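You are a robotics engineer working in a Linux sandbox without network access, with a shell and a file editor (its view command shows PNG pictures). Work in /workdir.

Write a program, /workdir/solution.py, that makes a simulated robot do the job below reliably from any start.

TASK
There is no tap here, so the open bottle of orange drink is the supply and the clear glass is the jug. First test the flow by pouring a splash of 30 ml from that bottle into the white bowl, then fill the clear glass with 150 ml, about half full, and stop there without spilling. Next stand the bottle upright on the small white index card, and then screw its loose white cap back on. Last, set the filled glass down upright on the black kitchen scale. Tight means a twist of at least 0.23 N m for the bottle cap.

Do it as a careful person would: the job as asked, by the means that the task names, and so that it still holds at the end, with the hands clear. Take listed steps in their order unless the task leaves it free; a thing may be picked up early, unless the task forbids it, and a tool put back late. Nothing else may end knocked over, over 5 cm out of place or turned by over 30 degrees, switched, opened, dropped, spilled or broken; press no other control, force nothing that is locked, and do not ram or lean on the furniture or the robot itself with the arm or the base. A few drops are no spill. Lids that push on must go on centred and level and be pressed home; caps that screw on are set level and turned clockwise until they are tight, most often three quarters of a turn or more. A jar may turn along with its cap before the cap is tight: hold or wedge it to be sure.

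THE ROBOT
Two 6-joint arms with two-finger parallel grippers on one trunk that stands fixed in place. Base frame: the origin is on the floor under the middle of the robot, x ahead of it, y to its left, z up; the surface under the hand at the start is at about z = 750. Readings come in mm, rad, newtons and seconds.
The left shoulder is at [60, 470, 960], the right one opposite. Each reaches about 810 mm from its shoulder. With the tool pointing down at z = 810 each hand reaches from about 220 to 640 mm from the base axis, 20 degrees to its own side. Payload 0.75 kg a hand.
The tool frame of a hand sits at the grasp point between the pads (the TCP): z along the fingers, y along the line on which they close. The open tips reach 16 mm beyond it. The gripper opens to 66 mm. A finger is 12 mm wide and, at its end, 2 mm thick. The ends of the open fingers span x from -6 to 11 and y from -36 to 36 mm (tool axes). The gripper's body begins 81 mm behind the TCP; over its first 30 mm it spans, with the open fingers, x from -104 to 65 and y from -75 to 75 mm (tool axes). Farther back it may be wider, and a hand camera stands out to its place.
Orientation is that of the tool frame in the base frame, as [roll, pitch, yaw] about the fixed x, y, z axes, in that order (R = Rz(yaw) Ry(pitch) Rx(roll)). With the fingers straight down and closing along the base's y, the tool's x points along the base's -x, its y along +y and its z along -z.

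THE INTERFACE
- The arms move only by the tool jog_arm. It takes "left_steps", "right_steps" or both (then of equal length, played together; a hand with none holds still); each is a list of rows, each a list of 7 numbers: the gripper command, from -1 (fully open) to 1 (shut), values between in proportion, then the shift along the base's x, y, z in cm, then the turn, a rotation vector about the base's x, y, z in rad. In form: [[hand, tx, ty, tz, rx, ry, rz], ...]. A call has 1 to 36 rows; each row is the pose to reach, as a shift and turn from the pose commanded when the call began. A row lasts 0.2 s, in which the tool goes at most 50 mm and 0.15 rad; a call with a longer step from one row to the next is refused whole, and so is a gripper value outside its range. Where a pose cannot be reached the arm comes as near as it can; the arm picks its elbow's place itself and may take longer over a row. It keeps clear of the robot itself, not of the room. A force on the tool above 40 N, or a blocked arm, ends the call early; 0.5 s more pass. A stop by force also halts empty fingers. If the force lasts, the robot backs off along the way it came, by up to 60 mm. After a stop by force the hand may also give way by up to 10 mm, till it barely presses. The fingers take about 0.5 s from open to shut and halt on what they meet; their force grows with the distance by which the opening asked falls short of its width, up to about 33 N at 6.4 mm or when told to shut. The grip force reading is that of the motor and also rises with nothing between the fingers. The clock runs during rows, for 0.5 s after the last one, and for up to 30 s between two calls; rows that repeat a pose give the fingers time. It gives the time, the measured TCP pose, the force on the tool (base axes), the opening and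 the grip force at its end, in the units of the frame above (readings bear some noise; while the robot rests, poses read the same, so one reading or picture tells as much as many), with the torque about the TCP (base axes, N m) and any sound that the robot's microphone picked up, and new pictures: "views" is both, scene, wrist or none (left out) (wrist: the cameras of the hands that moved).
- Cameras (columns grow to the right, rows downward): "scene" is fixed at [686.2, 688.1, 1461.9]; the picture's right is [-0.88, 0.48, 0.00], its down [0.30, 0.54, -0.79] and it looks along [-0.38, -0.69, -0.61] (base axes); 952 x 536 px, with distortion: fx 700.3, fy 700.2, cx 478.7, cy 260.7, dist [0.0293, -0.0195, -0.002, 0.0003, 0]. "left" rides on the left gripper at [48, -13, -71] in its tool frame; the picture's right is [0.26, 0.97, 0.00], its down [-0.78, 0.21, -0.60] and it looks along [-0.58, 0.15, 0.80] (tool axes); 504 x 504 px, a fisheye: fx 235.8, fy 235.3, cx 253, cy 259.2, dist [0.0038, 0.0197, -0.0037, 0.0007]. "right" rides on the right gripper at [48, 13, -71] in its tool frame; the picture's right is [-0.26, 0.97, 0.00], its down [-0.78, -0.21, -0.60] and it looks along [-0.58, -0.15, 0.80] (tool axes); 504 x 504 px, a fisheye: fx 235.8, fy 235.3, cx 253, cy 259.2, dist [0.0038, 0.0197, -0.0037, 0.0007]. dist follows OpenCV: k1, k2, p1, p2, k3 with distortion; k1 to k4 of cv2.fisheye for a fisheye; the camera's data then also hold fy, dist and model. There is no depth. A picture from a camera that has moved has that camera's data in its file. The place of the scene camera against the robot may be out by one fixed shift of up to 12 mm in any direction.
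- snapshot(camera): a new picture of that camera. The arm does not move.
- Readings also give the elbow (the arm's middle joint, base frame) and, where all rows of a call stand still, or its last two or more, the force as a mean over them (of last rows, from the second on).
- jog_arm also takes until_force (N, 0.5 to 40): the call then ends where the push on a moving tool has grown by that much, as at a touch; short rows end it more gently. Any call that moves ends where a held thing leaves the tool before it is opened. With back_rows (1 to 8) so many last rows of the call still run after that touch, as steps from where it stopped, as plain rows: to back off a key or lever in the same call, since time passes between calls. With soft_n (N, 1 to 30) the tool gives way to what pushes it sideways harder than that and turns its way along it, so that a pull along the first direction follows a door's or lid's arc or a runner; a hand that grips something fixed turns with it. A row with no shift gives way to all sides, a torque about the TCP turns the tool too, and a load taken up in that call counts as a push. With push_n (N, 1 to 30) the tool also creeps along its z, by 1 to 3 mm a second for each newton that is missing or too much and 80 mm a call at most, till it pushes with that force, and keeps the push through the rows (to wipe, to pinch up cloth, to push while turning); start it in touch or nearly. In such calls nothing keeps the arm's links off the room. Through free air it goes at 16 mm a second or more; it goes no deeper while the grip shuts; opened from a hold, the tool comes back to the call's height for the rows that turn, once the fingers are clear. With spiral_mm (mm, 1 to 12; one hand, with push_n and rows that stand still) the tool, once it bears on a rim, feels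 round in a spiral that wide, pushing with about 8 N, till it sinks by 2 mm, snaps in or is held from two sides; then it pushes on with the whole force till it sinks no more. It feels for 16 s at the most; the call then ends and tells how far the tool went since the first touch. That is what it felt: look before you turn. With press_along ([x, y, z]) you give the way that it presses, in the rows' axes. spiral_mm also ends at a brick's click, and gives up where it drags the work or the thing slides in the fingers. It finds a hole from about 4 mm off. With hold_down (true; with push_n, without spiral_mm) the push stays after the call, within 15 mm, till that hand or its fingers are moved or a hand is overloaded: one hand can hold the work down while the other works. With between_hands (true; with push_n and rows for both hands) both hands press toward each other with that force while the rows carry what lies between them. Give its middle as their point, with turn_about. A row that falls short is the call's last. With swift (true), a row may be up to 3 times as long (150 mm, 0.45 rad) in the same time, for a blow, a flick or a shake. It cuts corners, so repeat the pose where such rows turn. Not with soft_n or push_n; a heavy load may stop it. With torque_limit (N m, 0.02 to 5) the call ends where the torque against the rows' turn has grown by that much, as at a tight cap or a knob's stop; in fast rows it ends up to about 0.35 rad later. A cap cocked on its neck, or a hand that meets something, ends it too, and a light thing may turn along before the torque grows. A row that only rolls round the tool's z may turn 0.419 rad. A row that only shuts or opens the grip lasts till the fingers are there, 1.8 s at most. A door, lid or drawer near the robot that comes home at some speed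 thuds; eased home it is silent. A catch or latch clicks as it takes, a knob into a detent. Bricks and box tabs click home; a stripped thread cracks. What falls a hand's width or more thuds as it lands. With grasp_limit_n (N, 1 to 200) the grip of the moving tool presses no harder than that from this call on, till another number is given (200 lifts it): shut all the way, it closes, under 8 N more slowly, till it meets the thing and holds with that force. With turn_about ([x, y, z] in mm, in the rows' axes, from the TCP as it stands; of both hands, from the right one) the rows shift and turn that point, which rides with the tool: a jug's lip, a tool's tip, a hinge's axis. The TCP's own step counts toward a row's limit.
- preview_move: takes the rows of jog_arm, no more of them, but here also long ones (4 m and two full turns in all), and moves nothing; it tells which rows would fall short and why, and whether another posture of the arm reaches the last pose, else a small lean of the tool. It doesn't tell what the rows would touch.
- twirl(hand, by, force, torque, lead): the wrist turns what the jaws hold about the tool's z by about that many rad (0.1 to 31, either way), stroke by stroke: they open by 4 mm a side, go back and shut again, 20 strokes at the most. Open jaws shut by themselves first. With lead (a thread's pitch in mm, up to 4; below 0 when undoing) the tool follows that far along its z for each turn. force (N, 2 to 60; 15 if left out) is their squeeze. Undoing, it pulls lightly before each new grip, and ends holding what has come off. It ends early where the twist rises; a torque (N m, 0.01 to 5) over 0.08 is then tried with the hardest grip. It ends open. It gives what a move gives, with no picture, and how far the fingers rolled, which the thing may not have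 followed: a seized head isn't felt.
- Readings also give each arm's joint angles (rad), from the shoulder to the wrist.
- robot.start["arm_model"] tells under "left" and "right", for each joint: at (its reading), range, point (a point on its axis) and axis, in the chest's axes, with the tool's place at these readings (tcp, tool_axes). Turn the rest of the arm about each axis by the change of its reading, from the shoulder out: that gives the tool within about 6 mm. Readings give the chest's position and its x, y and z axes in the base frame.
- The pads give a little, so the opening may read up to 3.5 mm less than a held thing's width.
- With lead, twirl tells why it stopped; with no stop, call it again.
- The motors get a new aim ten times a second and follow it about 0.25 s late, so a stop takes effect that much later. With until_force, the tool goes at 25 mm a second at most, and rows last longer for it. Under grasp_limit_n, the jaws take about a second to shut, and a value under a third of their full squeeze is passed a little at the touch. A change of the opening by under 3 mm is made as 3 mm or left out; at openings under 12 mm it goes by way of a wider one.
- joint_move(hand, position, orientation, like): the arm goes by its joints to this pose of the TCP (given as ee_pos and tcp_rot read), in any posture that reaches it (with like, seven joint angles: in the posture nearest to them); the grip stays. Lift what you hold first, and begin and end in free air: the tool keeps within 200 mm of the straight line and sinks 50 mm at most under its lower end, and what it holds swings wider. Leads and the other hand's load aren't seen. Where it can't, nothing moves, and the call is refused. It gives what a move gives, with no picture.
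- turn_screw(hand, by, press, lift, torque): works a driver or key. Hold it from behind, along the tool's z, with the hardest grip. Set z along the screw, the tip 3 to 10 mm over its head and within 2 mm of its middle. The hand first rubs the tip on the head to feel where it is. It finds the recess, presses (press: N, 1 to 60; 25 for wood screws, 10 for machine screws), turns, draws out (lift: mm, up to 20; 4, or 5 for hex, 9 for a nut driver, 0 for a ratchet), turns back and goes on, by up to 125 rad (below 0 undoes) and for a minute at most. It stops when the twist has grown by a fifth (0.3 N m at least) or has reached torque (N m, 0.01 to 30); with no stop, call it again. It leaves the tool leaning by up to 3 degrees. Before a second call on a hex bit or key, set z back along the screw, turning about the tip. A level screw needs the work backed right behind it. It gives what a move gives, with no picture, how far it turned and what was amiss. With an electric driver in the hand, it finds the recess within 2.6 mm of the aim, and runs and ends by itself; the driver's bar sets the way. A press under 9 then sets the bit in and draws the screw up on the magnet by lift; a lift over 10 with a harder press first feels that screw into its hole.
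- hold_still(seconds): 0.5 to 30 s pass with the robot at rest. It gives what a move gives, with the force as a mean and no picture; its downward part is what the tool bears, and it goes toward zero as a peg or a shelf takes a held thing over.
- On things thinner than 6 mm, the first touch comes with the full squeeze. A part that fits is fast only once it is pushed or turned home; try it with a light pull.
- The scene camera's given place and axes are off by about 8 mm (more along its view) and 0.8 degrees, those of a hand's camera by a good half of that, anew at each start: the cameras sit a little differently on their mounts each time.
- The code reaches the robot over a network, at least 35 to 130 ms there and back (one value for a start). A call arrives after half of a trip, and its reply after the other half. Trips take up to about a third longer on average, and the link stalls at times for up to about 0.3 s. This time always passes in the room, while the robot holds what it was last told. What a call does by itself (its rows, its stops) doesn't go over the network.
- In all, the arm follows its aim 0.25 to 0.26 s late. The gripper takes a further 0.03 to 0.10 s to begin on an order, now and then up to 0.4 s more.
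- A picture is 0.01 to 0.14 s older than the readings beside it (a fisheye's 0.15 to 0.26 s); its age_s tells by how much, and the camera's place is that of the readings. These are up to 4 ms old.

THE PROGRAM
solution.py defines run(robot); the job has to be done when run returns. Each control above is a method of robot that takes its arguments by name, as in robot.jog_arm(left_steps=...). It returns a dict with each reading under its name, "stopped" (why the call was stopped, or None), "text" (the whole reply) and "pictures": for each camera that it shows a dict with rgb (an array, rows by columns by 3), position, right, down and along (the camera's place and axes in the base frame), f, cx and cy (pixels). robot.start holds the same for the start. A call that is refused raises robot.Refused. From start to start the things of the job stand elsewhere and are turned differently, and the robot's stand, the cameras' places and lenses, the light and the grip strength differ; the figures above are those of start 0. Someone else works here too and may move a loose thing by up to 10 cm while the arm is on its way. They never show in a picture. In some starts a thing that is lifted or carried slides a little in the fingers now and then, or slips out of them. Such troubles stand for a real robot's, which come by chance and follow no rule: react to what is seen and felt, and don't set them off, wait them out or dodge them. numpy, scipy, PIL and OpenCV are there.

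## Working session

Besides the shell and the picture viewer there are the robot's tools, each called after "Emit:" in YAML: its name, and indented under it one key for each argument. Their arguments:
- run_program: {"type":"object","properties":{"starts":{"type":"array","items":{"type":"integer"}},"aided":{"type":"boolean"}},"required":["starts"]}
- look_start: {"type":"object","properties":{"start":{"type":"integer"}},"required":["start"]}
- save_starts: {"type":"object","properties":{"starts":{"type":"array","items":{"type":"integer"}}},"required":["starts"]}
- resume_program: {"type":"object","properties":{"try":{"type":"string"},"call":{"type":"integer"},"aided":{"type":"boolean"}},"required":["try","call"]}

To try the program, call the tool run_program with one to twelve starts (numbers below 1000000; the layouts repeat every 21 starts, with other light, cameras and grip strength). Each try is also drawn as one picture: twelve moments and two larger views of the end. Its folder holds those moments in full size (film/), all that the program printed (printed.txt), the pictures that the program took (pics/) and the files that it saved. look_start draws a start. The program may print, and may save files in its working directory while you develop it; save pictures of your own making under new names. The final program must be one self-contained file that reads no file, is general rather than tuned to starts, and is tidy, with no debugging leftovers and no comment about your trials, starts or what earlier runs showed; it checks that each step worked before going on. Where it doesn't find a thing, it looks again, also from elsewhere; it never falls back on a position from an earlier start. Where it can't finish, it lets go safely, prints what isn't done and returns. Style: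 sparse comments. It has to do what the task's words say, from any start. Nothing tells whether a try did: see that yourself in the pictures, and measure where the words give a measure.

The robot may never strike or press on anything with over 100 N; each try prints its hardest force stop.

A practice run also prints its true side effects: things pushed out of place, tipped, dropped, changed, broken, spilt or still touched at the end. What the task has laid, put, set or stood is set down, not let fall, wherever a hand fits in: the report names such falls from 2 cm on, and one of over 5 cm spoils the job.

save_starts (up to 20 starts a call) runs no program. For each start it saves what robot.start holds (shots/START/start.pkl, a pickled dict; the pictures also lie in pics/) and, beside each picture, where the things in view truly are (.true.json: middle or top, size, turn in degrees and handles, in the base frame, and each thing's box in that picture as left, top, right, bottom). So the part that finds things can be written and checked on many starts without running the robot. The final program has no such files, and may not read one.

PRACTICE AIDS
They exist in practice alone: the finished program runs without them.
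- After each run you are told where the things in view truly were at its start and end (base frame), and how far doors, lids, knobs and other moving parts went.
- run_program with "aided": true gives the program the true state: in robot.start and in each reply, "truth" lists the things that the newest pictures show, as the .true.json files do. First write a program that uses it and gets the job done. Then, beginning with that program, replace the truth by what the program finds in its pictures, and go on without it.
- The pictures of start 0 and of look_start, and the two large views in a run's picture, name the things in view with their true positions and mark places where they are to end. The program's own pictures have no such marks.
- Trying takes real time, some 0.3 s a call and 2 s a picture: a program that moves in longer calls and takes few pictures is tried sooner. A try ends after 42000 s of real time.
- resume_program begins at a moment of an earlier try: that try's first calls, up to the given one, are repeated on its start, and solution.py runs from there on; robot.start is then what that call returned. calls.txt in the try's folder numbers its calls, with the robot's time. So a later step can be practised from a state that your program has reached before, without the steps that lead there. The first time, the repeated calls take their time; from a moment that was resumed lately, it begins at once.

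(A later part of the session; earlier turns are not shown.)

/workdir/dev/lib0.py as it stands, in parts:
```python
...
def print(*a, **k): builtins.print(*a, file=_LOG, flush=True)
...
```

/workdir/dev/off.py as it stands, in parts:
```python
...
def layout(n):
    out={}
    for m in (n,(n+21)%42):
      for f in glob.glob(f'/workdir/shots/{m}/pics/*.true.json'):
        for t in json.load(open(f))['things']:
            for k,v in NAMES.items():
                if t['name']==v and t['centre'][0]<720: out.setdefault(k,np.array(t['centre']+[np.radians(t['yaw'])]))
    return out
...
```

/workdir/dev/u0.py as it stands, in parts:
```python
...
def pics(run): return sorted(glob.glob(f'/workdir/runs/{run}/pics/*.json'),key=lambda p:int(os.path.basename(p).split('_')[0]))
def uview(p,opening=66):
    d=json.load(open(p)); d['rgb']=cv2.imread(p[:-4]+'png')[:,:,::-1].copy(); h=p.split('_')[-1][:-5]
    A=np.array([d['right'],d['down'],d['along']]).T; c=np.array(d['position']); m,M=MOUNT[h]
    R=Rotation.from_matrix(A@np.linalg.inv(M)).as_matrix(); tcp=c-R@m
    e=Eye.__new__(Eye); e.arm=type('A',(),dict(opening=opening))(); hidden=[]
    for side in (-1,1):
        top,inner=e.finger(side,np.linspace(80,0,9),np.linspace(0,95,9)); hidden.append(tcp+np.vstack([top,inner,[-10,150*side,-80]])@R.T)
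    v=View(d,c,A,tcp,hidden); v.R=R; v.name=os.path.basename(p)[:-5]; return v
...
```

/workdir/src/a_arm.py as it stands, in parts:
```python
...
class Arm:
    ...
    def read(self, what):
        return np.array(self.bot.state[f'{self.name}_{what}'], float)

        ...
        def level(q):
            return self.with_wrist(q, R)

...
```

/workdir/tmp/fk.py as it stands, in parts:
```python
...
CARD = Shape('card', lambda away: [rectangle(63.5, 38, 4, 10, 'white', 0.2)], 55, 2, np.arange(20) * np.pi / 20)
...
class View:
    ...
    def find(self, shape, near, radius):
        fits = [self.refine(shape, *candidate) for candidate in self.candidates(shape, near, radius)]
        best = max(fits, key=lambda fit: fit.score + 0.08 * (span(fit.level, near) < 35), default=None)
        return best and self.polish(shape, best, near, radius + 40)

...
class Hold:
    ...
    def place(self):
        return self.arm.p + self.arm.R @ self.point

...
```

```bash
cd /workdir; sed -n 305,358p src/d_job.py; cat src/b_vision.py
```

```text
            arm.line(arm.p + UP * 50)
            arm.release()

    def spot_on_card(self):
        """The card's middle, or so far along the card that the left hand can reach the bottle to hold it."""
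        shifts = sorted(((along, across, 0) for along in range(-28, 29) for across in range(-4, 5)), key=np.linalg.norm)
        spots = self.place['card'] + shifts @ rot_z(self.yaw['card']).T
        return min(spots, key=lambda spot: max(span(spot + self.to_left, self.left.shoulder), 797))

    def stand_bottle(self):
        arm, seen_by_left = self.right, self.place['bottle']

        def over_card(card):
            offset, R = self.side_on(arm, at(card, TABLE + 187))
            return offset + UP * 187, R

        def take(arm):
            self.take_bottle(arm)
            if span(seen_by_left, self.place['bottle']) < 40 and span(seen_by_left, self.place['card']) > 70:
                self.to_left = at(seen_by_left - self.place['bottle'], 0)

        self.survey([CARD, CAP], [arm, self.left])
        self.draw_card()
        self.card_up = self.approach(arm, CARD, over_card, [(70, 50)])[2]
        self.carry(arm, take, self.onto_card)
        self.mend_stand()

    def mend_stand(self):
        for _ in range(3):
            if self.on_card():
                return
            self.carry(self.right, self.take_bottle, self.onto_card)
        raise Trouble('the bottle does not stand on the card')

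    def on_card(self):
        """Whether the bottle stands on the card. It hides much of it, so a poor fit counts only where the card is expected."""
        view, card = self.eyes[self.right].look(), self.place['card']
        if not self.sight(self.right, self.bottle, 40, view):
            return False
        view.hide(self.place['bottle'], UP, *BOTTLE_RINGS)
        seen = view.polish(CARD, view.refine(CARD, card, self.yaw['card']), card, 30)
        if seen.score > 0.5:
            self.note(CARD, seen)
        else:
            self.sight(self.right, CARD, 130, view)
        along, across, _ = rot_z(-self.yaw['card']) @ (self.place['bottle'] - self.place['card'])
        return abs(along) < 40 and abs(across) < 17

    def onto_card(self):
        arm, hold, spot = self.right, self.hold, self.spot_on_card()
        way = [arm.p + (spot - arm.p) * u for u in np.linspace(0.3, 1, 8)]
        if arm.burden(arm.q) > 565 or min(self.gap(p, 36, 'glass') for p in way) < 12:
            self.hoist_bottle()
        R = self.side_on(arm, at(spot, TABLE + 187))[1]
Edge = namedtuple('Edge', 'points tangents layer contrast width')
Shape = namedtuple('Shape', 'name outline size height yaws')
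Seen = namedtuple('Seen', 'place up yaw score level')


def circle(radius, z, count, layer, contrast, width=0.0):
    """With a width, a line that is brighter than both sides; without, an area that is brighter than what is round it.

    A negative contrast means darker.
    """
    a = np.pi * (2 * np.arange(count) + 1) / count
    points = np.c_[radius * np.cos(a), radius * np.sin(a), 0 * a + z]
    return Edge(points, np.c_[-np.sin(a), np.cos(a), 0 * a], layer, contrast, width)


def strokes(ends, count, layer, contrast):
    """Straight edges, each given by its two ends, with the area on their left."""
    u = (np.arange(count)[:, None] + 0.5) / count
    ends = np.array(ends, float)
    points = [a + (b - a) * u for a, b in ends]
    tangents = [(b - a) / np.linalg.norm(b - a) + 0 * u for a, b in ends]
    return Edge(np.vstack(points), np.vstack(tangents), layer, contrast, 0.0)


def rectangle(x, y, corner, count, layer, contrast):
    a, b = x - corner, y - corner
    ends = [[(x, -b, 0), (x, b, 0)], [(a, y, 0), (-a, y, 0)], [(-x, b, 0), (-x, -b, 0)], [(-a, -y, 0), (a, -y, 0)]]
    return strokes(ends, count, layer, contrast)


def flanks(radius, low, high, away, count, layer, contrast):
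    """The two sides of an upright cylinder, seen from so far along -x."""
    x = -radius * min(radius / away, 0.9)
    y = np.sqrt(radius ** 2 - x ** 2)
    return strokes([[(x, -y, low), (x, -y, high)], [(x, y, high), (x, y, low)]], count, layer, contrast)


def bottle_outline(away):
    """The pale ring on the neck, the label's upper edge, its sides, its orange band and the drink near the foot."""
    return [circle(19.4, 0, 40, 'white', 0.08, 4.0), circle(35, -49.5, 28, 'any', 0.13),
            flanks(35, -78, -54, away, 4, 'any', 0.13), flanks(35, -99, -87, away, 4, 'drink', 0.12),
            flanks(35, -175, -150, away, 5, 'drink', 0.12)]


def glass_from_side(z, layer, contrast, width):
    """The rim, and the line of the floor or the drink's lower edge."""
    floor = strokes([[(-33.5, 27, z), (-33.5, -27, z)]], 30, layer, contrast)._replace(width=width)
    return GLASS._replace(outline=lambda away: [circle(37.5, 0, 56, 'bright', -0.08, 1.0), floor])


BOTTLE = Shape('bottle', bottle_outline, 18, 187, None)
CAPPED = BOTTLE._replace(outline=lambda away: [circle(20.0, 21.5, 36, 'white', 0.12), *bottle_outline(away)[1:]])
BOTTLE_RINGS = (22, 0), (36, -44), (36, -187)
NECK = Shape('neck', lambda away: bottle_outline(away)[:1], 20, 187, [0])
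CAP = Shape('cap', lambda away: [circle(20.0, 0, 36, 'white', 0.18)], 20, 15, [0])
BOWL = Shape('bowl', lambda away: [circle(74.5, 0, 48, 'white', 0.2)], 75, 68, [0])
GLASS = Shape('glass', lambda away: [circle(37.5, 0, 56, 'bright', -0.08, 2.0)], 30, 92, [0])
DRY_GLASS = glass_from_side(-78, 'bright', -0.08, 1.0)
WET_GLASS = glass_from_side(-75, 'drink', 0.12, 0.0)
CARD = Shape('card', lambda away: [rectangle(63.5, 38, 4, 10, 'white', 0.2)], 55, 2, np.arange(20) * np.pi / 20)
SCALE = Shape('scale', lambda away: [rectangle(85, 110, 22, 12, 'bright', -0.2)], 100, 18, np.arange(20) * np.pi / 20)


class View:
    """One picture of a hand's camera."""

    def __init__(self, picture, centre, axes, tcp=None, hidden=()):
        self.lens, self.centre, self.axes, self.tcp = picture, centre, axes, tcp
        self.rgb = cv2.GaussianBlur(picture['rgb'].astype(np.float32), (0, 0), 0.6)
        red, green, blue = cv2.split(self.rgb)
        self.layers = {'white': self.rgb.min(2) + 8, 'bright': self.rgb.max(2) + 8, 'pale': (blue + 8) / (red + 8),
                       'drink': 0.25 + np.clip((red - green) / (red + green + 16), 0.1, 0.6)}
        rows, columns = red.shape
        self.clear = np.zeros((rows, columns), np.uint8)
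        cv2.circle(self.clear, (columns // 2, rows // 2), int(0.495 * columns), 1, -1)
        self.clear[[0, -1]] = self.clear[:, [0, -1]] = 0
        for corners in hidden:
            cv2.fillPoly(self.clear, [self.project(corners).round().astype(np.int32)], 0)
        self.clear = cv2.erode(self.clear, np.ones((5, 5), np.uint8))

    def hide(self, place, up, *rings):
        """Leave out what lies behind a round thing, given by the radii and heights of its rings."""
        points = np.vstack([circle(radius, z, 24, None, 0).points for radius, z in rings]) @ tilt_to(up).T + place
        cv2.fillPoly(self.clear, [cv2.convexHull(self.project(points).round().astype(np.int32))], 0)
        return self

    def project(self, points):
        x, y, z = np.moveaxis((points - self.centre) @ self.axes, -1, 0)
        radius = np.hypot(x, y) + 1e-9
        angle = np.arctan2(radius, z)
        scale = angle * np.polyval([*self.lens['dist'][::-1], 1], np.minimum(angle, 1.4) ** 2) / radius
        return np.stack([self.lens['cx'] + self.lens['f'] * scale * x, self.lens['cy'] + self.lens['fy'] * scale * y], -1)

    def standing(self, place, up, points):
        """The pixels of points on a thing at this levelled place."""
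        return self.project(self.tcp + (place + points - self.tcp) @ tilt_to(up).T)

    def sample(self, layer, pixels):
        flat = pixels.reshape(-1, 2)
        values = map_coordinates(layer, [flat[:, 1], flat[:, 0]], order=int(layer.dtype != np.uint8), mode='nearest')
        return values.reshape(pixels.shape[:-1])

    def whiteness(self, place, radius):
        return np.median(self.sample(self.layers['white'], self.project(place + circle(radius, 0, 36, None, 0).points)))

    def trace(self, points, tangents):
        """Pixels of an outline's points, and the directions to its area."""
        pixels = self.project(points)
        along = self.project(points + 0.5 * tangents) - pixels
        return pixels, along[..., ::-1] * [1, -1] / np.linalg.norm(along, axis=-1, keepdims=True)

    def gap(self, edge, distance):
        return 1.3 + 0.62 * edge.width * self.lens['f'] / distance

    def response(self, edge, gap, read):
        """1 where the picture shows this edge with its usual contrast; read(layer, k) reads k pixels inward."""
        def contrast(a, b):
            return (a - b) / (a + b) / edge.contrast

        if edge.layer == 'any':
            layers = self.layers['bright'], self.layers['pale']
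            value = np.hypot(*(contrast(read(layer, gap), read(layer, -gap)) for layer in layers))
            return np.minimum(value, value ** 0.3)
        layer = self.layers[edge.layer]
        inside, outside = read(layer, gap), read(layer, -gap)
        if not edge.width:
            return contrast(inside, outside)
        middle = sum(read(layer, k * (gap - 1.3)) for k in (-0.7, -0.25, 0.25, 0.7)) / 4
        sides = np.stack([contrast(middle, inside), contrast(middle, outside)])
        return 0.75 * sides.min(0) + 0.25 * sides.max(0)

    def across(self, edge, pixels, inward, gap):
        return self.response(edge, gap, lambda layer, k: self.sample(layer, pixels + k * inward))

    def candidates(self, shape, near, radius):
        """The likeliest places and turns of a thing that stands on the table; the first two lie close to near."""
        near = at(near, TABLE + shape.height)
        distance = np.linalg.norm(near - self.centre)
        step = max(0.13 * shape.size, 2.2 * distance / self.lens['f'])
        sight = (near - self.centre) / distance
        frame = tilt_to(sight)
        across, depths = np.arange(-radius - 25, radius + 25, step), np.arange(-radius - 25, radius + 25, 0.07 * distance)
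        places = near + np.stack(np.meshgrid(across, across, depths), -1).reshape(-1, 3) @ frame.T
        slack = 20 + 0.06 * np.hypot(*(places - self.centre).T[:2])
        places = places[np.abs(places[:, 2] - near[2]) < slack]
        places = places[np.hypot(*(places - near).T[:2]) < radius + 0.04 * distance]
        places = places[np.linalg.norm(places - self.centre, axis=1) > 0.5 * distance]
        if not len(places):
            return []
        facing = np.arctan2(*(places - self.centre).T[1::-1])
        edges = shape.outline(span(near, self.centre))[:2 if distance < 220 else None]
        maps = [self.edge_maps(edge, distance, int(round(0.6 * step * self.lens['f'] / distance))) for edge in edges]
        best, turns = np.zeros(len(places)), np.zeros(len(places))
        for yaw in [facing] if shape.yaws is None else [np.full(1, yaw) for yaw in shape.yaws]:
            spin, total, seen = Rotation.from_euler('z', yaw).as_matrix().transpose(0, 2, 1), 0.0, 0.0
            for edge, stack in zip(edges, maps):
                pixels, inward = self.trace(places[:, None] + edge.points[::2] @ spin, edge.tangents[::2] @ spin)
                u, v = np.moveaxis(np.clip(pixels.round().astype(int), 0, np.array(self.clear.shape[::-1]) - 1), -1, 0)
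                sector = np.round(np.arctan2(inward[..., 1], inward[..., 0]) * len(stack) / (2 * np.pi)).astype(int)
                total = total + (stack[sector % len(stack), v, u] * self.clear[v, u]).sum(1)
                seen = seen + (0.4 + 0.6 * self.clear[v, u]).sum(1)
            turns = np.where(total / seen > best, yaw, turns)
            best = np.maximum(best, total / seen)
        found, pixels = [], self.project(places)
        for within in [35] * 2 + [np.inf] * 6:
            i = int(np.argmax(best * (np.hypot(*(places - near).T[:2]) < within)))
            if best[i] > 0.2:
                found.append((places[i], turns[i]))
            best[np.linalg.norm(pixels - pixels[i], axis=1) < 0.22 * shape.size * self.lens['f'] / distance] = 0
        return found

    def edge_maps(self, edge, distance, slack):
        gap, kernel, maps = self.gap(edge, distance) + 0.4, np.ones((2 * slack + 1, 2 * slack + 1), np.uint8), []
        for angle in np.arange(16) * np.pi / 8:
            def read(layer, k):
                return cv2.warpAffine(layer, np.c_[np.eye(2), -k * heading(angle)[:2]], layer.shape[::-1],
                                      borderMode=cv2.BORDER_REPLICATE)

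            maps.append(cv2.dilate(np.clip(self.response(edge, gap, read), 0, 1), kernel))
        return np.array(maps)

    def settle(self, edges, posed, start, spread, ranges):
        """Fit the numbers that place some edges; posed(numbers, points) gives the points in the base frame."""
        numbers, spread = np.array(start, float), np.array(spread, float)
        points = np.vstack([edge.points for edge in edges])
        for reach in ranges:
            offsets = np.arange(-reach, reach + 0.01, 0.25)
            targets, normals, strength, visible = [], [], [], []
            for edge in edges:
                here = posed(numbers, edge.points)
                pixels, inward = self.trace(here, posed(numbers, edge.points + edge.tangents) - here)
                gap = self.gap(edge, np.linalg.norm(here - self.centre, axis=1))[:, None, None]
                value = self.across(edge, pixels[:, None] + offsets[:, None] * inward[:, None], inward[:, None], gap)
                pick = np.argmax(value * (1 - 0.3 * (offsets / reach) ** 2), 1)
                targets.append(pixels + offsets[pick, None] * inward)
                normals.append(inward)
                strength.append(np.clip(value[np.arange(len(pick)), pick], 0, 1))
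                visible.append(self.sample(self.clear, pixels))
            targets, normals, strength, visible = map(np.concatenate, (targets, normals, strength, visible))

            def misses(trial):
                return ((self.project(posed(trial, points)) - targets) * normals).sum(1)

            for _ in range(4):
                miss = misses(numbers)
                weight = strength * visible / 0.9 / np.sqrt(1 + (miss / (0.25 * reach + 0.3)) ** 2)
                slopes = np.array([(misses(numbers + 1e-4 * row) - miss) * 1e4 for row in np.diag(spread)]).T
                matrix = np.vstack([slopes * weight[:, None], np.eye(len(spread))])
                numbers -= spread * np.linalg.lstsq(matrix, np.r_[miss * weight, numbers / spread], rcond=None)[0]
        support = strength * visible * (np.abs(misses(numbers)) < 0.8 * ranges[-1])
        return numbers, float(support.sum() / (0.25 + 0.75 * visible).sum())

    def refine(self, shape, place, yaw):
        """Fit a standing thing, allowing for the camera being tilted against its readings."""
        def posed(numbers, points):
            spot = at(place[:2] + numbers[:2], TABLE + shape.height + numbers[2])
            turn = np.arctan2(*(spot - self.centre)[1::-1]) if shape.yaws is None else yaw + numbers[5]
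            return self.centre + (points @ rot_z(turn).T + spot - self.centre) @ rot([*numbers[3:5], 0]).T

        size = shape.size * self.lens['f'] / np.linalg.norm(place - self.centre)
        ranges = [round(max(k * size, least)) for k, least in ((0.16, 4), (0.1, 3), (0.05, 2), (0.03, 2))]
        start = [0, 0, place[2] - TABLE - shape.height, 0, 0, 0]
        free = shape.yaws is not None and len(shape.yaws) > 1
        edges = shape.outline(span(place, self.centre))
        numbers, score = self.settle(edges, posed, start, [300, 300, 8, 0.045, 0.045, 1 if free else 1e-3], ranges)
        found, tilt = posed(numbers, np.zeros((1, 3)))[0], rot([*numbers[3:5], 0])
        distance = np.linalg.norm(found - self.centre)
        odd = (numbers[2] / (18 + 0.04 * distance)) ** 4 + (np.hypot(*numbers[3:5]) / 0.2) ** 4
        odd += (np.linalg.norm(found - place) / (0.4 * distance)) ** 4
        if shape.name == 'cap' and distance > 170:
            inside = np.vstack([k * edges[0].points for k in (0.2, 0.45, 0.7)])
            top = self.sample(self.layers['white'], self.project(posed(numbers, inside)))
            odd += (top.std() / top.mean() / 0.2) ** 4
        return Seen(found, tilt[:, 2], yaw + numbers[5], score / (1 + odd), self.tcp + tilt.T @ (found - self.tcp))

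    def find(self, shape, near, radius):
        fits = [self.refine(shape, *candidate) for candidate in self.candidates(shape, near, radius)]
        best = max(fits, key=lambda fit: fit.score + 0.08 * (span(fit.level, near) < 35), default=None)
        return best and self.polish(shape, best, near, radius + 40)

    def polish(self, shape, best, near, radius):
        for shift in np.vstack([np.eye(3), -np.eye(3)]) * 0.25 * shape.size:
            fit = self.refine(shape, best.place + shift, best.yaw)
            if fit.score > best.score + 0.02 and span(fit.place, near) < radius:
                best = fit
        return best

    def held(self, shape, place, up, lean, rise=8.0):
        """Fit a thing near the hand that is about at this place, give or take rise, and leans from up by about lean."""
        ahead = place - self.centre - up * ((place - self.centre) @ up)
        away = np.linalg.norm(ahead)
        frame = np.stack([ahead / away, np.cross(up, ahead / away), up], 1)

        def posed(numbers, points):
            return place + numbers[:3] + points @ (frame @ rot([*numbers[3:], 0])).T

        fits = [self.settle(shape.outline(away), posed, [*shift, 0, 0], [8, 8, rise, lean, lean], [9, 6, 4, 3, 2])
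                for shift in np.vstack([np.zeros(3), 5 * frame.T, -5 * frame.T, -10 * up, -15 * up])]
        numbers, score = max(fits, key=lambda fit: fit[1])
        return Seen(place + numbers[:3], frame @ rot([*numbers[3:], 0])[:, 2], 0.0, score, place + numbers[:3])


class Eye:
    """A hand's camera. It finds its true place on the hand from the outline of the fingers."""

    def __init__(self, arm):
        self.arm = arm
        picture = arm.bot.state['pictures'][arm.name]
        self.place = arm.R.T @ (np.array(picture['position']) - arm.p)
        self.axes = arm.R.T @ np.array([picture['right'], picture['down'], picture['along']], float).T
        self.given = self.place, self.axes
        self.backlit = [picture['rgb']]

    def finger(self, side, top, inner):
        """The corners of a fingertip, and points so far back along its two outer edges."""
        y = self.arm.opening / 2
        upper, lower = np.array([11, side * (y + 1.25), 16]), np.array([1, side * y, 16])
        return (upper + np.outer(top, [0.193, 0.457 * side, -1]), lower + np.outer(inner, [-0.364, 0.1 * side, -1]))

    def calibrate(self, picture):
        self.backlit.append(picture['rgb'])
        view, ends = View({**picture, 'rgb': np.max(self.backlit, 0)}, *self.given), []
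        for side in (-1, 1):
            top, inner = self.finger(side, [2, 24], [36, 2, 0])
            ends += [pair[::-side] for pair in (inner[:2], inner[2] + [[2, 0, 0], [8, 0, 0]], top)]
        edge = strokes(ends, 10, 'bright', -0.25)
        grid = np.arange(-15, 15.1, 1.5)
        shifts = np.stack(np.meshgrid(grid, grid, grid[::2]), -1).reshape(-1, 3)
        pixels, inward = view.trace(edge.points[::2] - shifts[:, None], edge.tangents[::2])
        shift = shifts[np.argmax(np.clip(view.across(edge, pixels, inward, 2.5), 0, 2).mean(1))]
        numbers, score = view.settle([edge], lambda k, points: view.centre + (points - k[:3] - view.centre) @ rot(k[3:]),
                                     [*shift, 0, 0, 0], [6, 6, 6, 0.005, 0.005, 0.005], [5, 3, 2])
        if score > 0.7:
            self.place, self.axes = view.centre + numbers[:3], rot(numbers[3:]) @ view.axes

    def view(self, picture):
        arm = self.arm
        if len(self.backlit) < 4 and arm.opening > 64:
            self.calibrate(picture)
        p, R, hidden = arm.p, arm.R, []
        for side in (-1, 1):
            top, inner = self.finger(side, np.linspace(80, 0, 9), np.linspace(0, 95, 9))
            hidden.append(p + np.vstack([top, inner, [-10, 150 * side, -80]]) @ R.T)
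        return View(picture, p + R @ self.place, R @ self.axes, p, hidden)

    def look(self):
        return self.view(self.arm.bot.call('snapshot', camera=self.arm.name)['pictures'][self.arm.name])


class Hold:
    """How a round thing sits in a hand: the middle of its top ring and its axis, in the tool's frame."""

    def __init__(self, eye, shape, place, up):
        arm = self.arm = eye.arm
        self.eye, self.shape, self.origin = eye, shape, (arm.p, arm.R)
        self.point, self.axis = arm.R.T @ (place - arm.p), arm.R.T @ up
        self.seen = self.inspect()
        self.first, self.up = self.point, arm.R @ self.axis

    @property
    def place(self):
        return self.arm.p + self.arm.R @ self.point

    @property
    def slide(self):
        return float((self.first - self.point) @ self.axis)

    def inspect(self, view=None):
        arm, lean = self.arm, 0.08 if self.shape.name == 'bottle' else 0.03
        seen = (view or self.eye.look()).held(self.shape, self.place, arm.R @ self.axis, lean)
        if seen.score > 0.42:
            axis = arm.R.T @ seen.up
            axis[1] *= self.shape is GLASS or self.shape.name == 'bottle' and abs(axis[1]) > 0.07
            self.point, self.axis = arm.R.T @ (seen.place - arm.p), axis / np.linalg.norm(axis)
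        return seen.score > 0.42

    def hidden(self, view, *rings):
        """This picture without the held thing, whose shape is given as for View.hide."""
        return view.hide(self.place, self.arm.R @ self.axis, *rings)

    def upright(self, R, up=None):
        """The orientation near this one in which the thing is as upright as it stood, or along up."""
        up = rot_z(rotvec(R @ self.origin[1].T)[2]) @ self.up if up is None else up
        return Rotation.align_vectors([up], [R @ self.axis])[0].as_matrix() @ R
```

```bash
cd /workdir; cat dev/u0.py dev/t93.py dev/t94.py; sed -n '236,330p' runs/042_start130/calls.txt | cut -c1-170
```

```text
exec(open('/workdir/dev/off.py').read())
import os
MOUNT={'left':(np.array([48,-13,-71.]),np.array([[.26,.97,0],[-.78,.21,-.6],[-.58,.15,.8]]).T),'right':(np.array([48,13,-71.]),np.array([[-.26,.97,0],[-.78,-.21,-.6],[-.58,-.15,.8]]).T)}
def pics(run): return sorted(glob.glob(f'/workdir/runs/{run}/pics/*.json'),key=lambda p:int(os.path.basename(p).split('_')[0]))
def uview(p,opening=66):
    d=json.load(open(p)); d['rgb']=cv2.imread(p[:-4]+'png')[:,:,::-1].copy(); h=p.split('_')[-1][:-5]
    A=np.array([d['right'],d['down'],d['along']]).T; c=np.array(d['position']); m,M=MOUNT[h]
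    R=Rotation.from_matrix(A@np.linalg.inv(M)).as_matrix(); tcp=c-R@m
    e=Eye.__new__(Eye); e.arm=type('A',(),dict(opening=opening))(); hidden=[]
    for side in (-1,1):
        top,inner=e.finger(side,np.linspace(80,0,9),np.linspace(0,95,9)); hidden.append(tcp+np.vstack([top,inner,[-10,150*side,-80]])@R.T)
    v=View(d,c,A,tcp,hidden); v.R=R; v.name=os.path.basename(p)[:-5]; return v
def load(p):
    d=json.load(open(p)); d['rgb']=cv2.imread(p[:-4]+'png')[:,:,::-1].copy(); return d
def ueye(run,h):
    """an Eye in the tool frame, calibrated as the program would"""
    e=Eye.__new__(Eye); e.arm=type('A',(),dict(opening=66,p=np.zeros(3),R=np.eye(3)))(); m,M=MOUNT[h]; M=Rotation.from_matrix(M).as_matrix()
    P=[p for p in pics(run) if h in p]; e.place,e.axes=m,M; e.given=m,M; e.backlit=[load(P[0])['rgb']]
    for p in P[1:4]: e.view(load(p))
    return e
exec(open('/workdir/dev/u0.py').read())
for run in sys.argv[1:]:
    P=pics(run); print(run,' '.join(os.path.basename(p)[:-5].replace('_left','L').replace('_right','R') for p in P))
exec(open('/workdir/dev/u0.py').read())
ims=[]
for spec in sys.argv[1:]:
    run,ns=spec.split(':'); ns=[int(n) for n in ns.split(',')]
    for p in pics(run):
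        if int(os.path.basename(p).split('_')[0]) in ns:
            im=cv2.resize(cv2.imread(p[:-4]+'png'),(400,400),interpolation=cv2.INTER_AREA); cv2.putText(im,run.split('start')[-1]+' '+os.path.basename(p)[:5],(3,18),0,.6,(0,255,255),2); ims.append(im)
sheet(ims,5,'/workdir/view/w2.png')
236 211.1 s jog_arm
237 211.1 s snapshot
238 212.9 s jog_arm
239 213.0 s snapshot
240 214.4 s jog_arm
241 216.0 s jog_arm
242 216.0 s snapshot
243 218.6 s jog_arm
244 219.7 s jog_arm
245 219.8 s snapshot
246 221.5 s jog_arm
247 223.1 s jog_arm
248 223.2 s snapshot
249 227.7 s jog_arm
250 228.7 s jog_arm
251 228.7 s snapshot
252 231.2 s jog_arm
253 232.2 s jog_arm
254 233.2 s jog_arm
255 234.1 s jog_arm
256 235.1 s jog_arm
257 236.1 s jog_arm
258 237.1 s jog_arm
259 238.0 s jog_arm
260 240.0 s jog_arm
261 241.6 s jog_arm
262 243.1 s jog_arm
263 244.1 s jog_arm
264 244.2 s snapshot
265 246.4 s jog_arm
266 247.3 s jog_arm
267 249.1 s jog_arm
268 249.2 s snapshot
269 251.8 s jog_arm
270 252.8 s jog_arm
271 253.7 s jog_arm
272 253.8 s snapshot
273 255.3 s jog_arm
274 256.3 s jog_arm
275 256.4 s snapshot
276 257.8 s jog_arm
277 258.7 s jog_arm
278 260.3 s jog_arm
279 260.4 s snapshot
280 262.9 s jog_arm
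281 262.9 s snapshot
282 264.3 s jog_arm
283 264.3 s snapshot
284 265.9 s jog_arm
285 266.9 s jog_arm
286 267.8 s jog_arm
287 268.8 s jog_arm
288 269.8 s jog_arm
289 271.8 s jog_arm
290 273.3 s jog_arm
291 274.9 s jog_arm
292 274.9 s snapshot
293 276.8 s jog_arm
294 278.3 s jog_arm
295 285.7 s jog_arm
296 287.1 s jog_arm
297 288.0 s jog_arm
```

```bash
cd /workdir; python3 dev/t93.py 042_start130 | tr ' ' '\n' | tail -45 | tr '\n' ' '; python3 dev/t94.py 042_start130:240,245,247,250,252,255,258,262,265,267,270,273,276,279,282,285,290,295,300,305,310,315,320,325; cat dev/off.py | head -30
```

```text
193R 194R 195R 196R 197R 198R 199R 200R 201R 202R 203R 204R 205R 206R 207R 208R 209R 210R 211R 213R 214R 215R 217R 218R 224L 240L 245L 247R 252R 257R 261R 265R 267R 270R 273R 277R 280R 294R 299R 303R 306R 311R 313R 315R 325R import sys,pickle,json,glob,numpy as np,cv2
sys.path.insert(0,'/workdir/dev')
exec('\n\n'.join(open(f).read() for f in sorted(glob.glob('/workdir/src/*.py'))))
NAMES = dict(bottle='sports drink bottle', cap='bottle cap', card='index card', bowl='cereal bowl', glass='tumbler', scale='kitchen scale')
class Fake:
    Refused=KeyError
    def __init__(s,n): s.start=pickle.load(open(f'/workdir/shots/{n}/start.pkl','rb'))
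def layout(n):
    out={}
    for m in (n,(n+21)%42):
      for f in glob.glob(f'/workdir/shots/{m}/pics/*.true.json'):
        for t in json.load(open(f))['things']:
            for k,v in NAMES.items():
                if t['name']==v and t['centre'][0]<720: out.setdefault(k,np.array(t['centre']+[np.radians(t['yaw'])]))
    return out
def calls(run):
    out=[]
    with open(f'/workdir/runs/{run}/calls.pkl','rb') as f:
        for _ in range(100000):
            try: out.append(pickle.load(f))
            except Exception: break
    return out
def decoded(p): return {**p,'rgb':cv2.imdecode(p['rgb'],1)}
SH=dict(bottle=BOTTLE,bowl=BOWL,glass=GLASS,cap=CAP,card=CARD,scale=SCALE)
np.set_printoptions(linewidth=200,suppress=True,precision=2)
def views(run):
    """yields (entry, eye, view, bot) for every hand picture of a run"""
    f=Fake.__new__(Fake); n=int(run.split('start')[-1]); import os
    f.start=pickle.load(open(f'/workdir/runs/{run}/start.pkl' if os.path.exists(f'/workdir/runs/{run}/start.pkl') else f'/workdir/shots/{n}/start.pkl','rb'))
    b=Bot(f); eyes={a.name:Eye(a) for a in (b.left,b.right)}
```

```bash
cd /workdir; python3 dev/t94.py 042_start130:224,240,245,247,252,257,261,265,267,270,273,277,280,294,299,303,306,311,313,315
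```

```text
(no output)
```

View /workdir/view/w2.png

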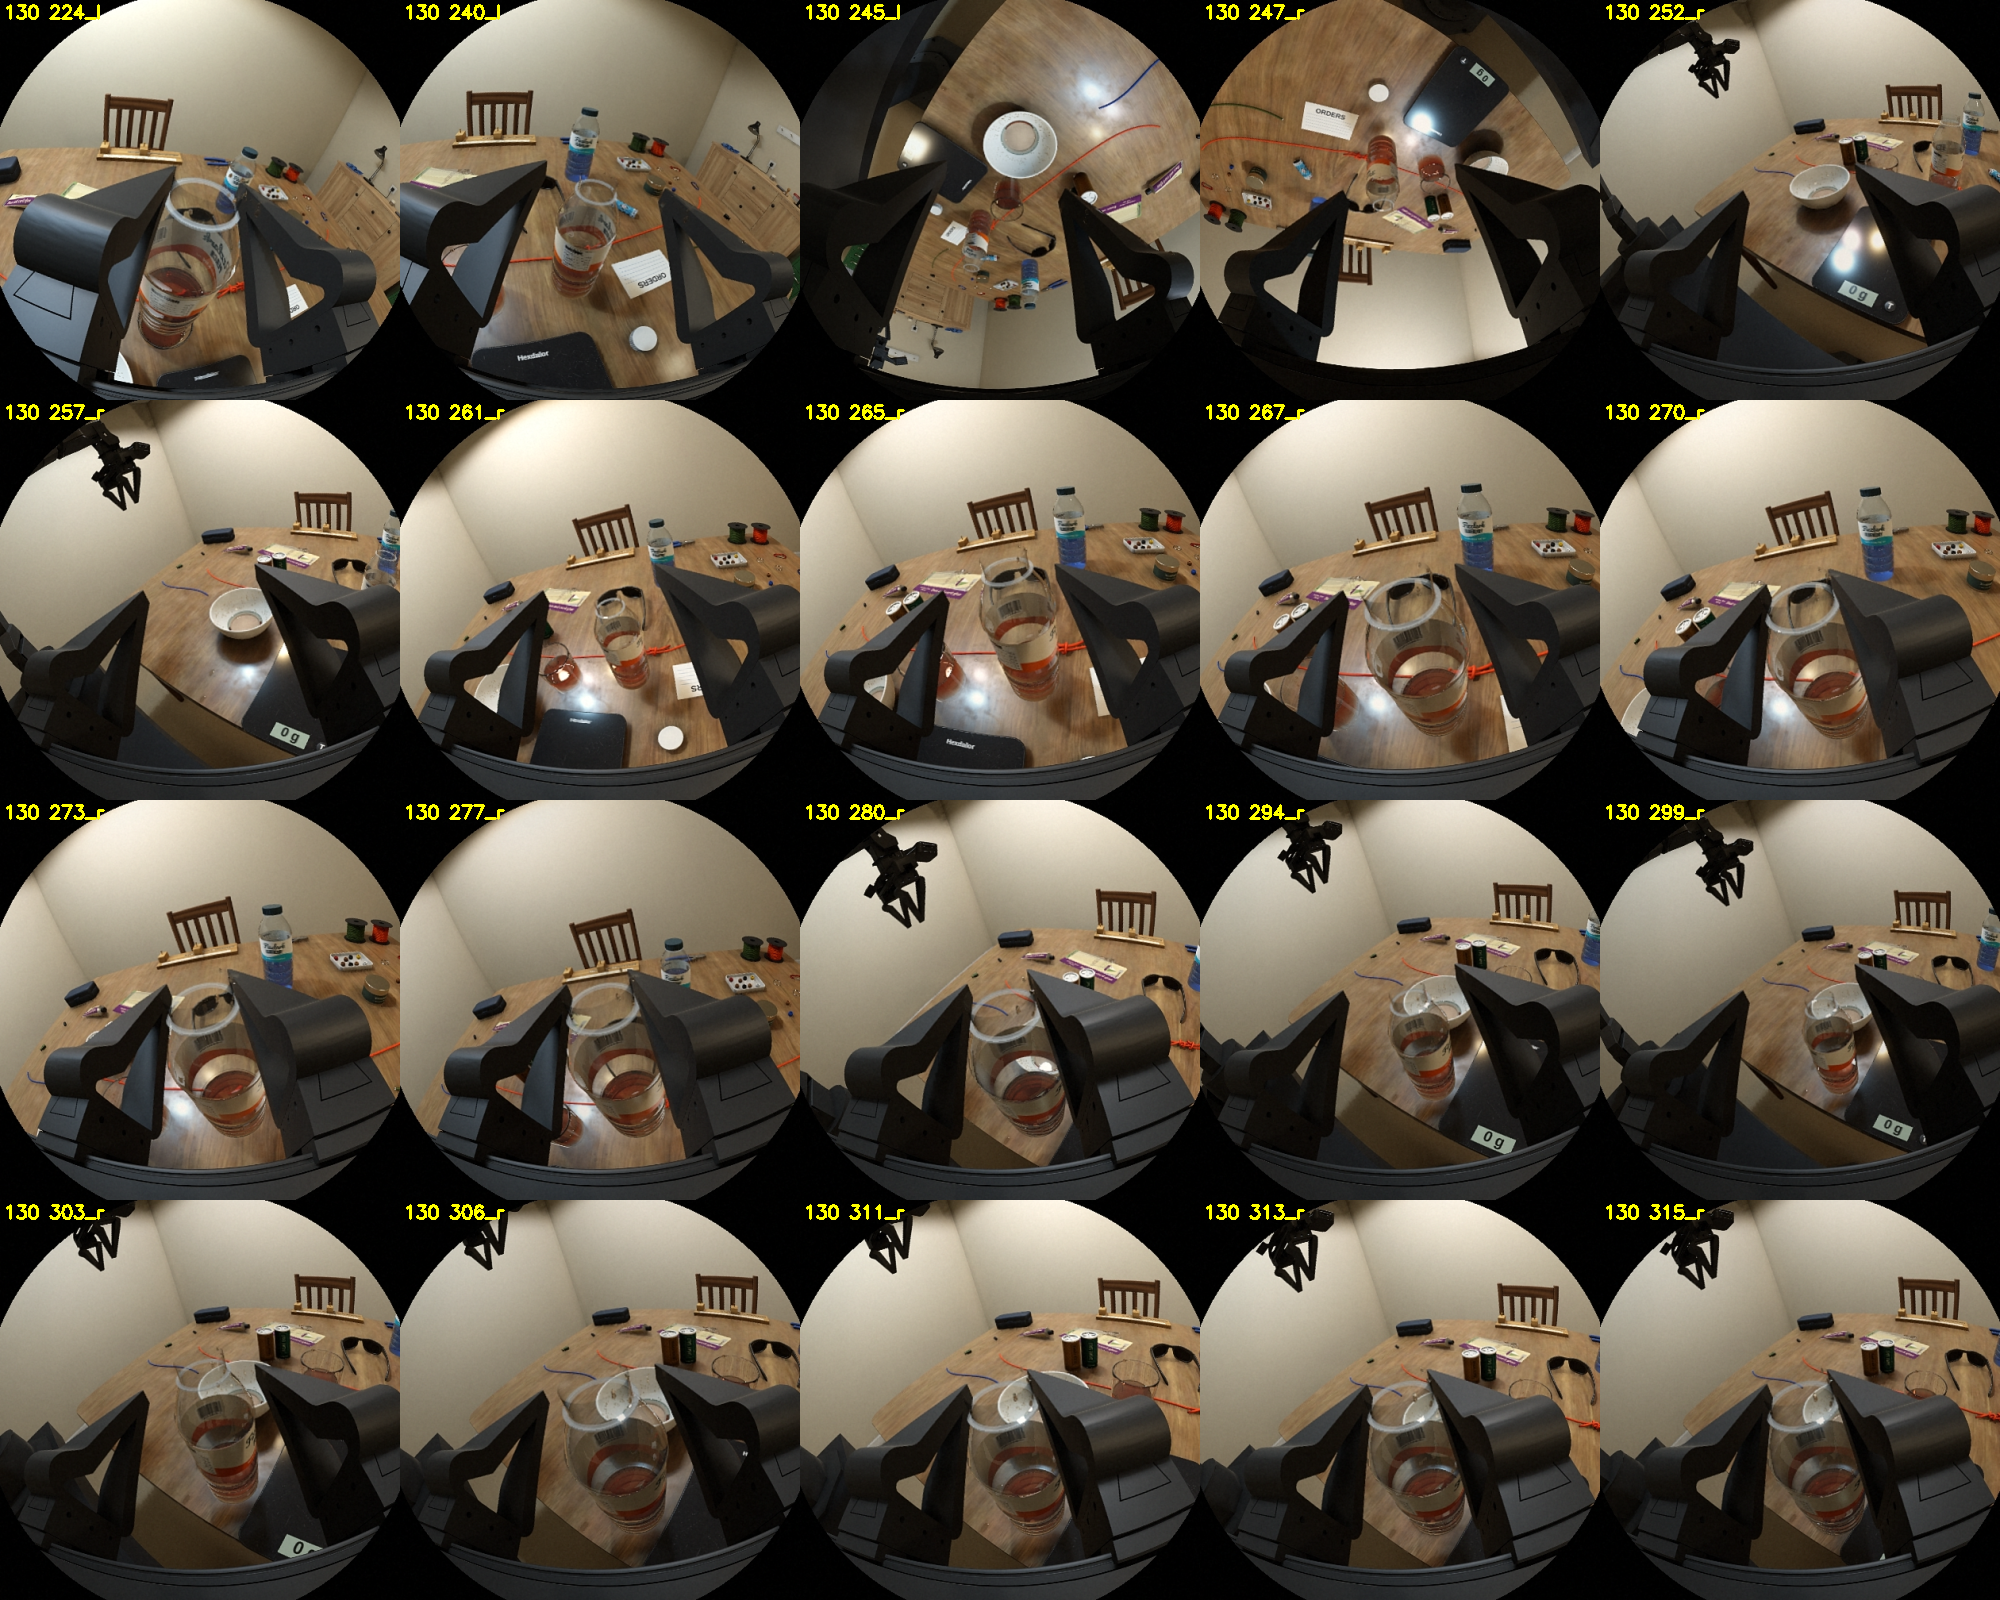

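```bash
cd /workdir; cat > dev/t100.py <<'E'
exec(open('/workdir/dev/u0.py').read())
run='042_start130'
P={int(os.path.basename(p).split('_')[0]):p for p in pics(run)}
def show(n,near,r):
    v=uview(P[n]); s=v.find(CARD,np.array(near,float),r)
    print(n,s and (s.level.round(),s.place.round(),round(s.score,2),s.up.round(2),round(s.yaw,2)))
    return s
s=show(245,(430,230),260)
show(247,(440,-80),260)
s=show(252,s.level,130)
s=show(257,s.level,130)
for n in (294,299,325): show(n,s.level,130)
print(layout(130%21))
E
python3 dev/t100.py
```

```text
245 (array([541.,   6., 755.]), array([535.,  -3., 760.]), np.float64(0.69), array([0.02, 0.03, 1.  ]), np.float64(3.05))
247 (array([ 546., -201.,  751.]), array([ 553., -198.,  755.]), np.float64(1.0), array([-0.02, -0.01,  1.  ]), np.float64(1.65))
252 (array([733., -28., 753.]), array([737., -28., 763.]), np.float64(0.51), array([-0.02, -0.  ,  1.  ]), np.float64(2.43))
257 (array([ 948., -125.,  752.]), array([ 945., -126.,  746.]), np.float64(0.54), array([0.01, 0.  , 1.  ]), np.float64(2.52))
294 (array([916., -58., 744.]), array([895., -68., 699.]), np.float64(0.69), array([0.08, 0.03, 1.  ]), np.float64(1.19))
299 (array([1081.,   12.,  751.]), array([1086.,   -2.,  773.]), np.float64(0.67), array([-0.02,  0.05,  1.  ]), np.float64(1.41))
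325 (array([1045.,    8.,  755.]), array([1055.,    8.,  789.]), np.float64(0.69), array([-0.04,  0.  ,  1.  ]), np.float64(0.1))
{'bottle': array([561.  , -68.  , 852.  ,   0.05]), 'bowl': array([474.  , 212.  , 784.  ,  -0.03]), 'glass': array([552.  ,  79.  , 796.  ,  -1.52]), 'card': array([ 545.  , -216.  ,  751.  ,    1.64]), 'scale': array([365.  ,  20.  , 759.  ,  -1.57]), 'cap': array([ 430.  , -140.  ,  757.  ,   -1.57])}
```

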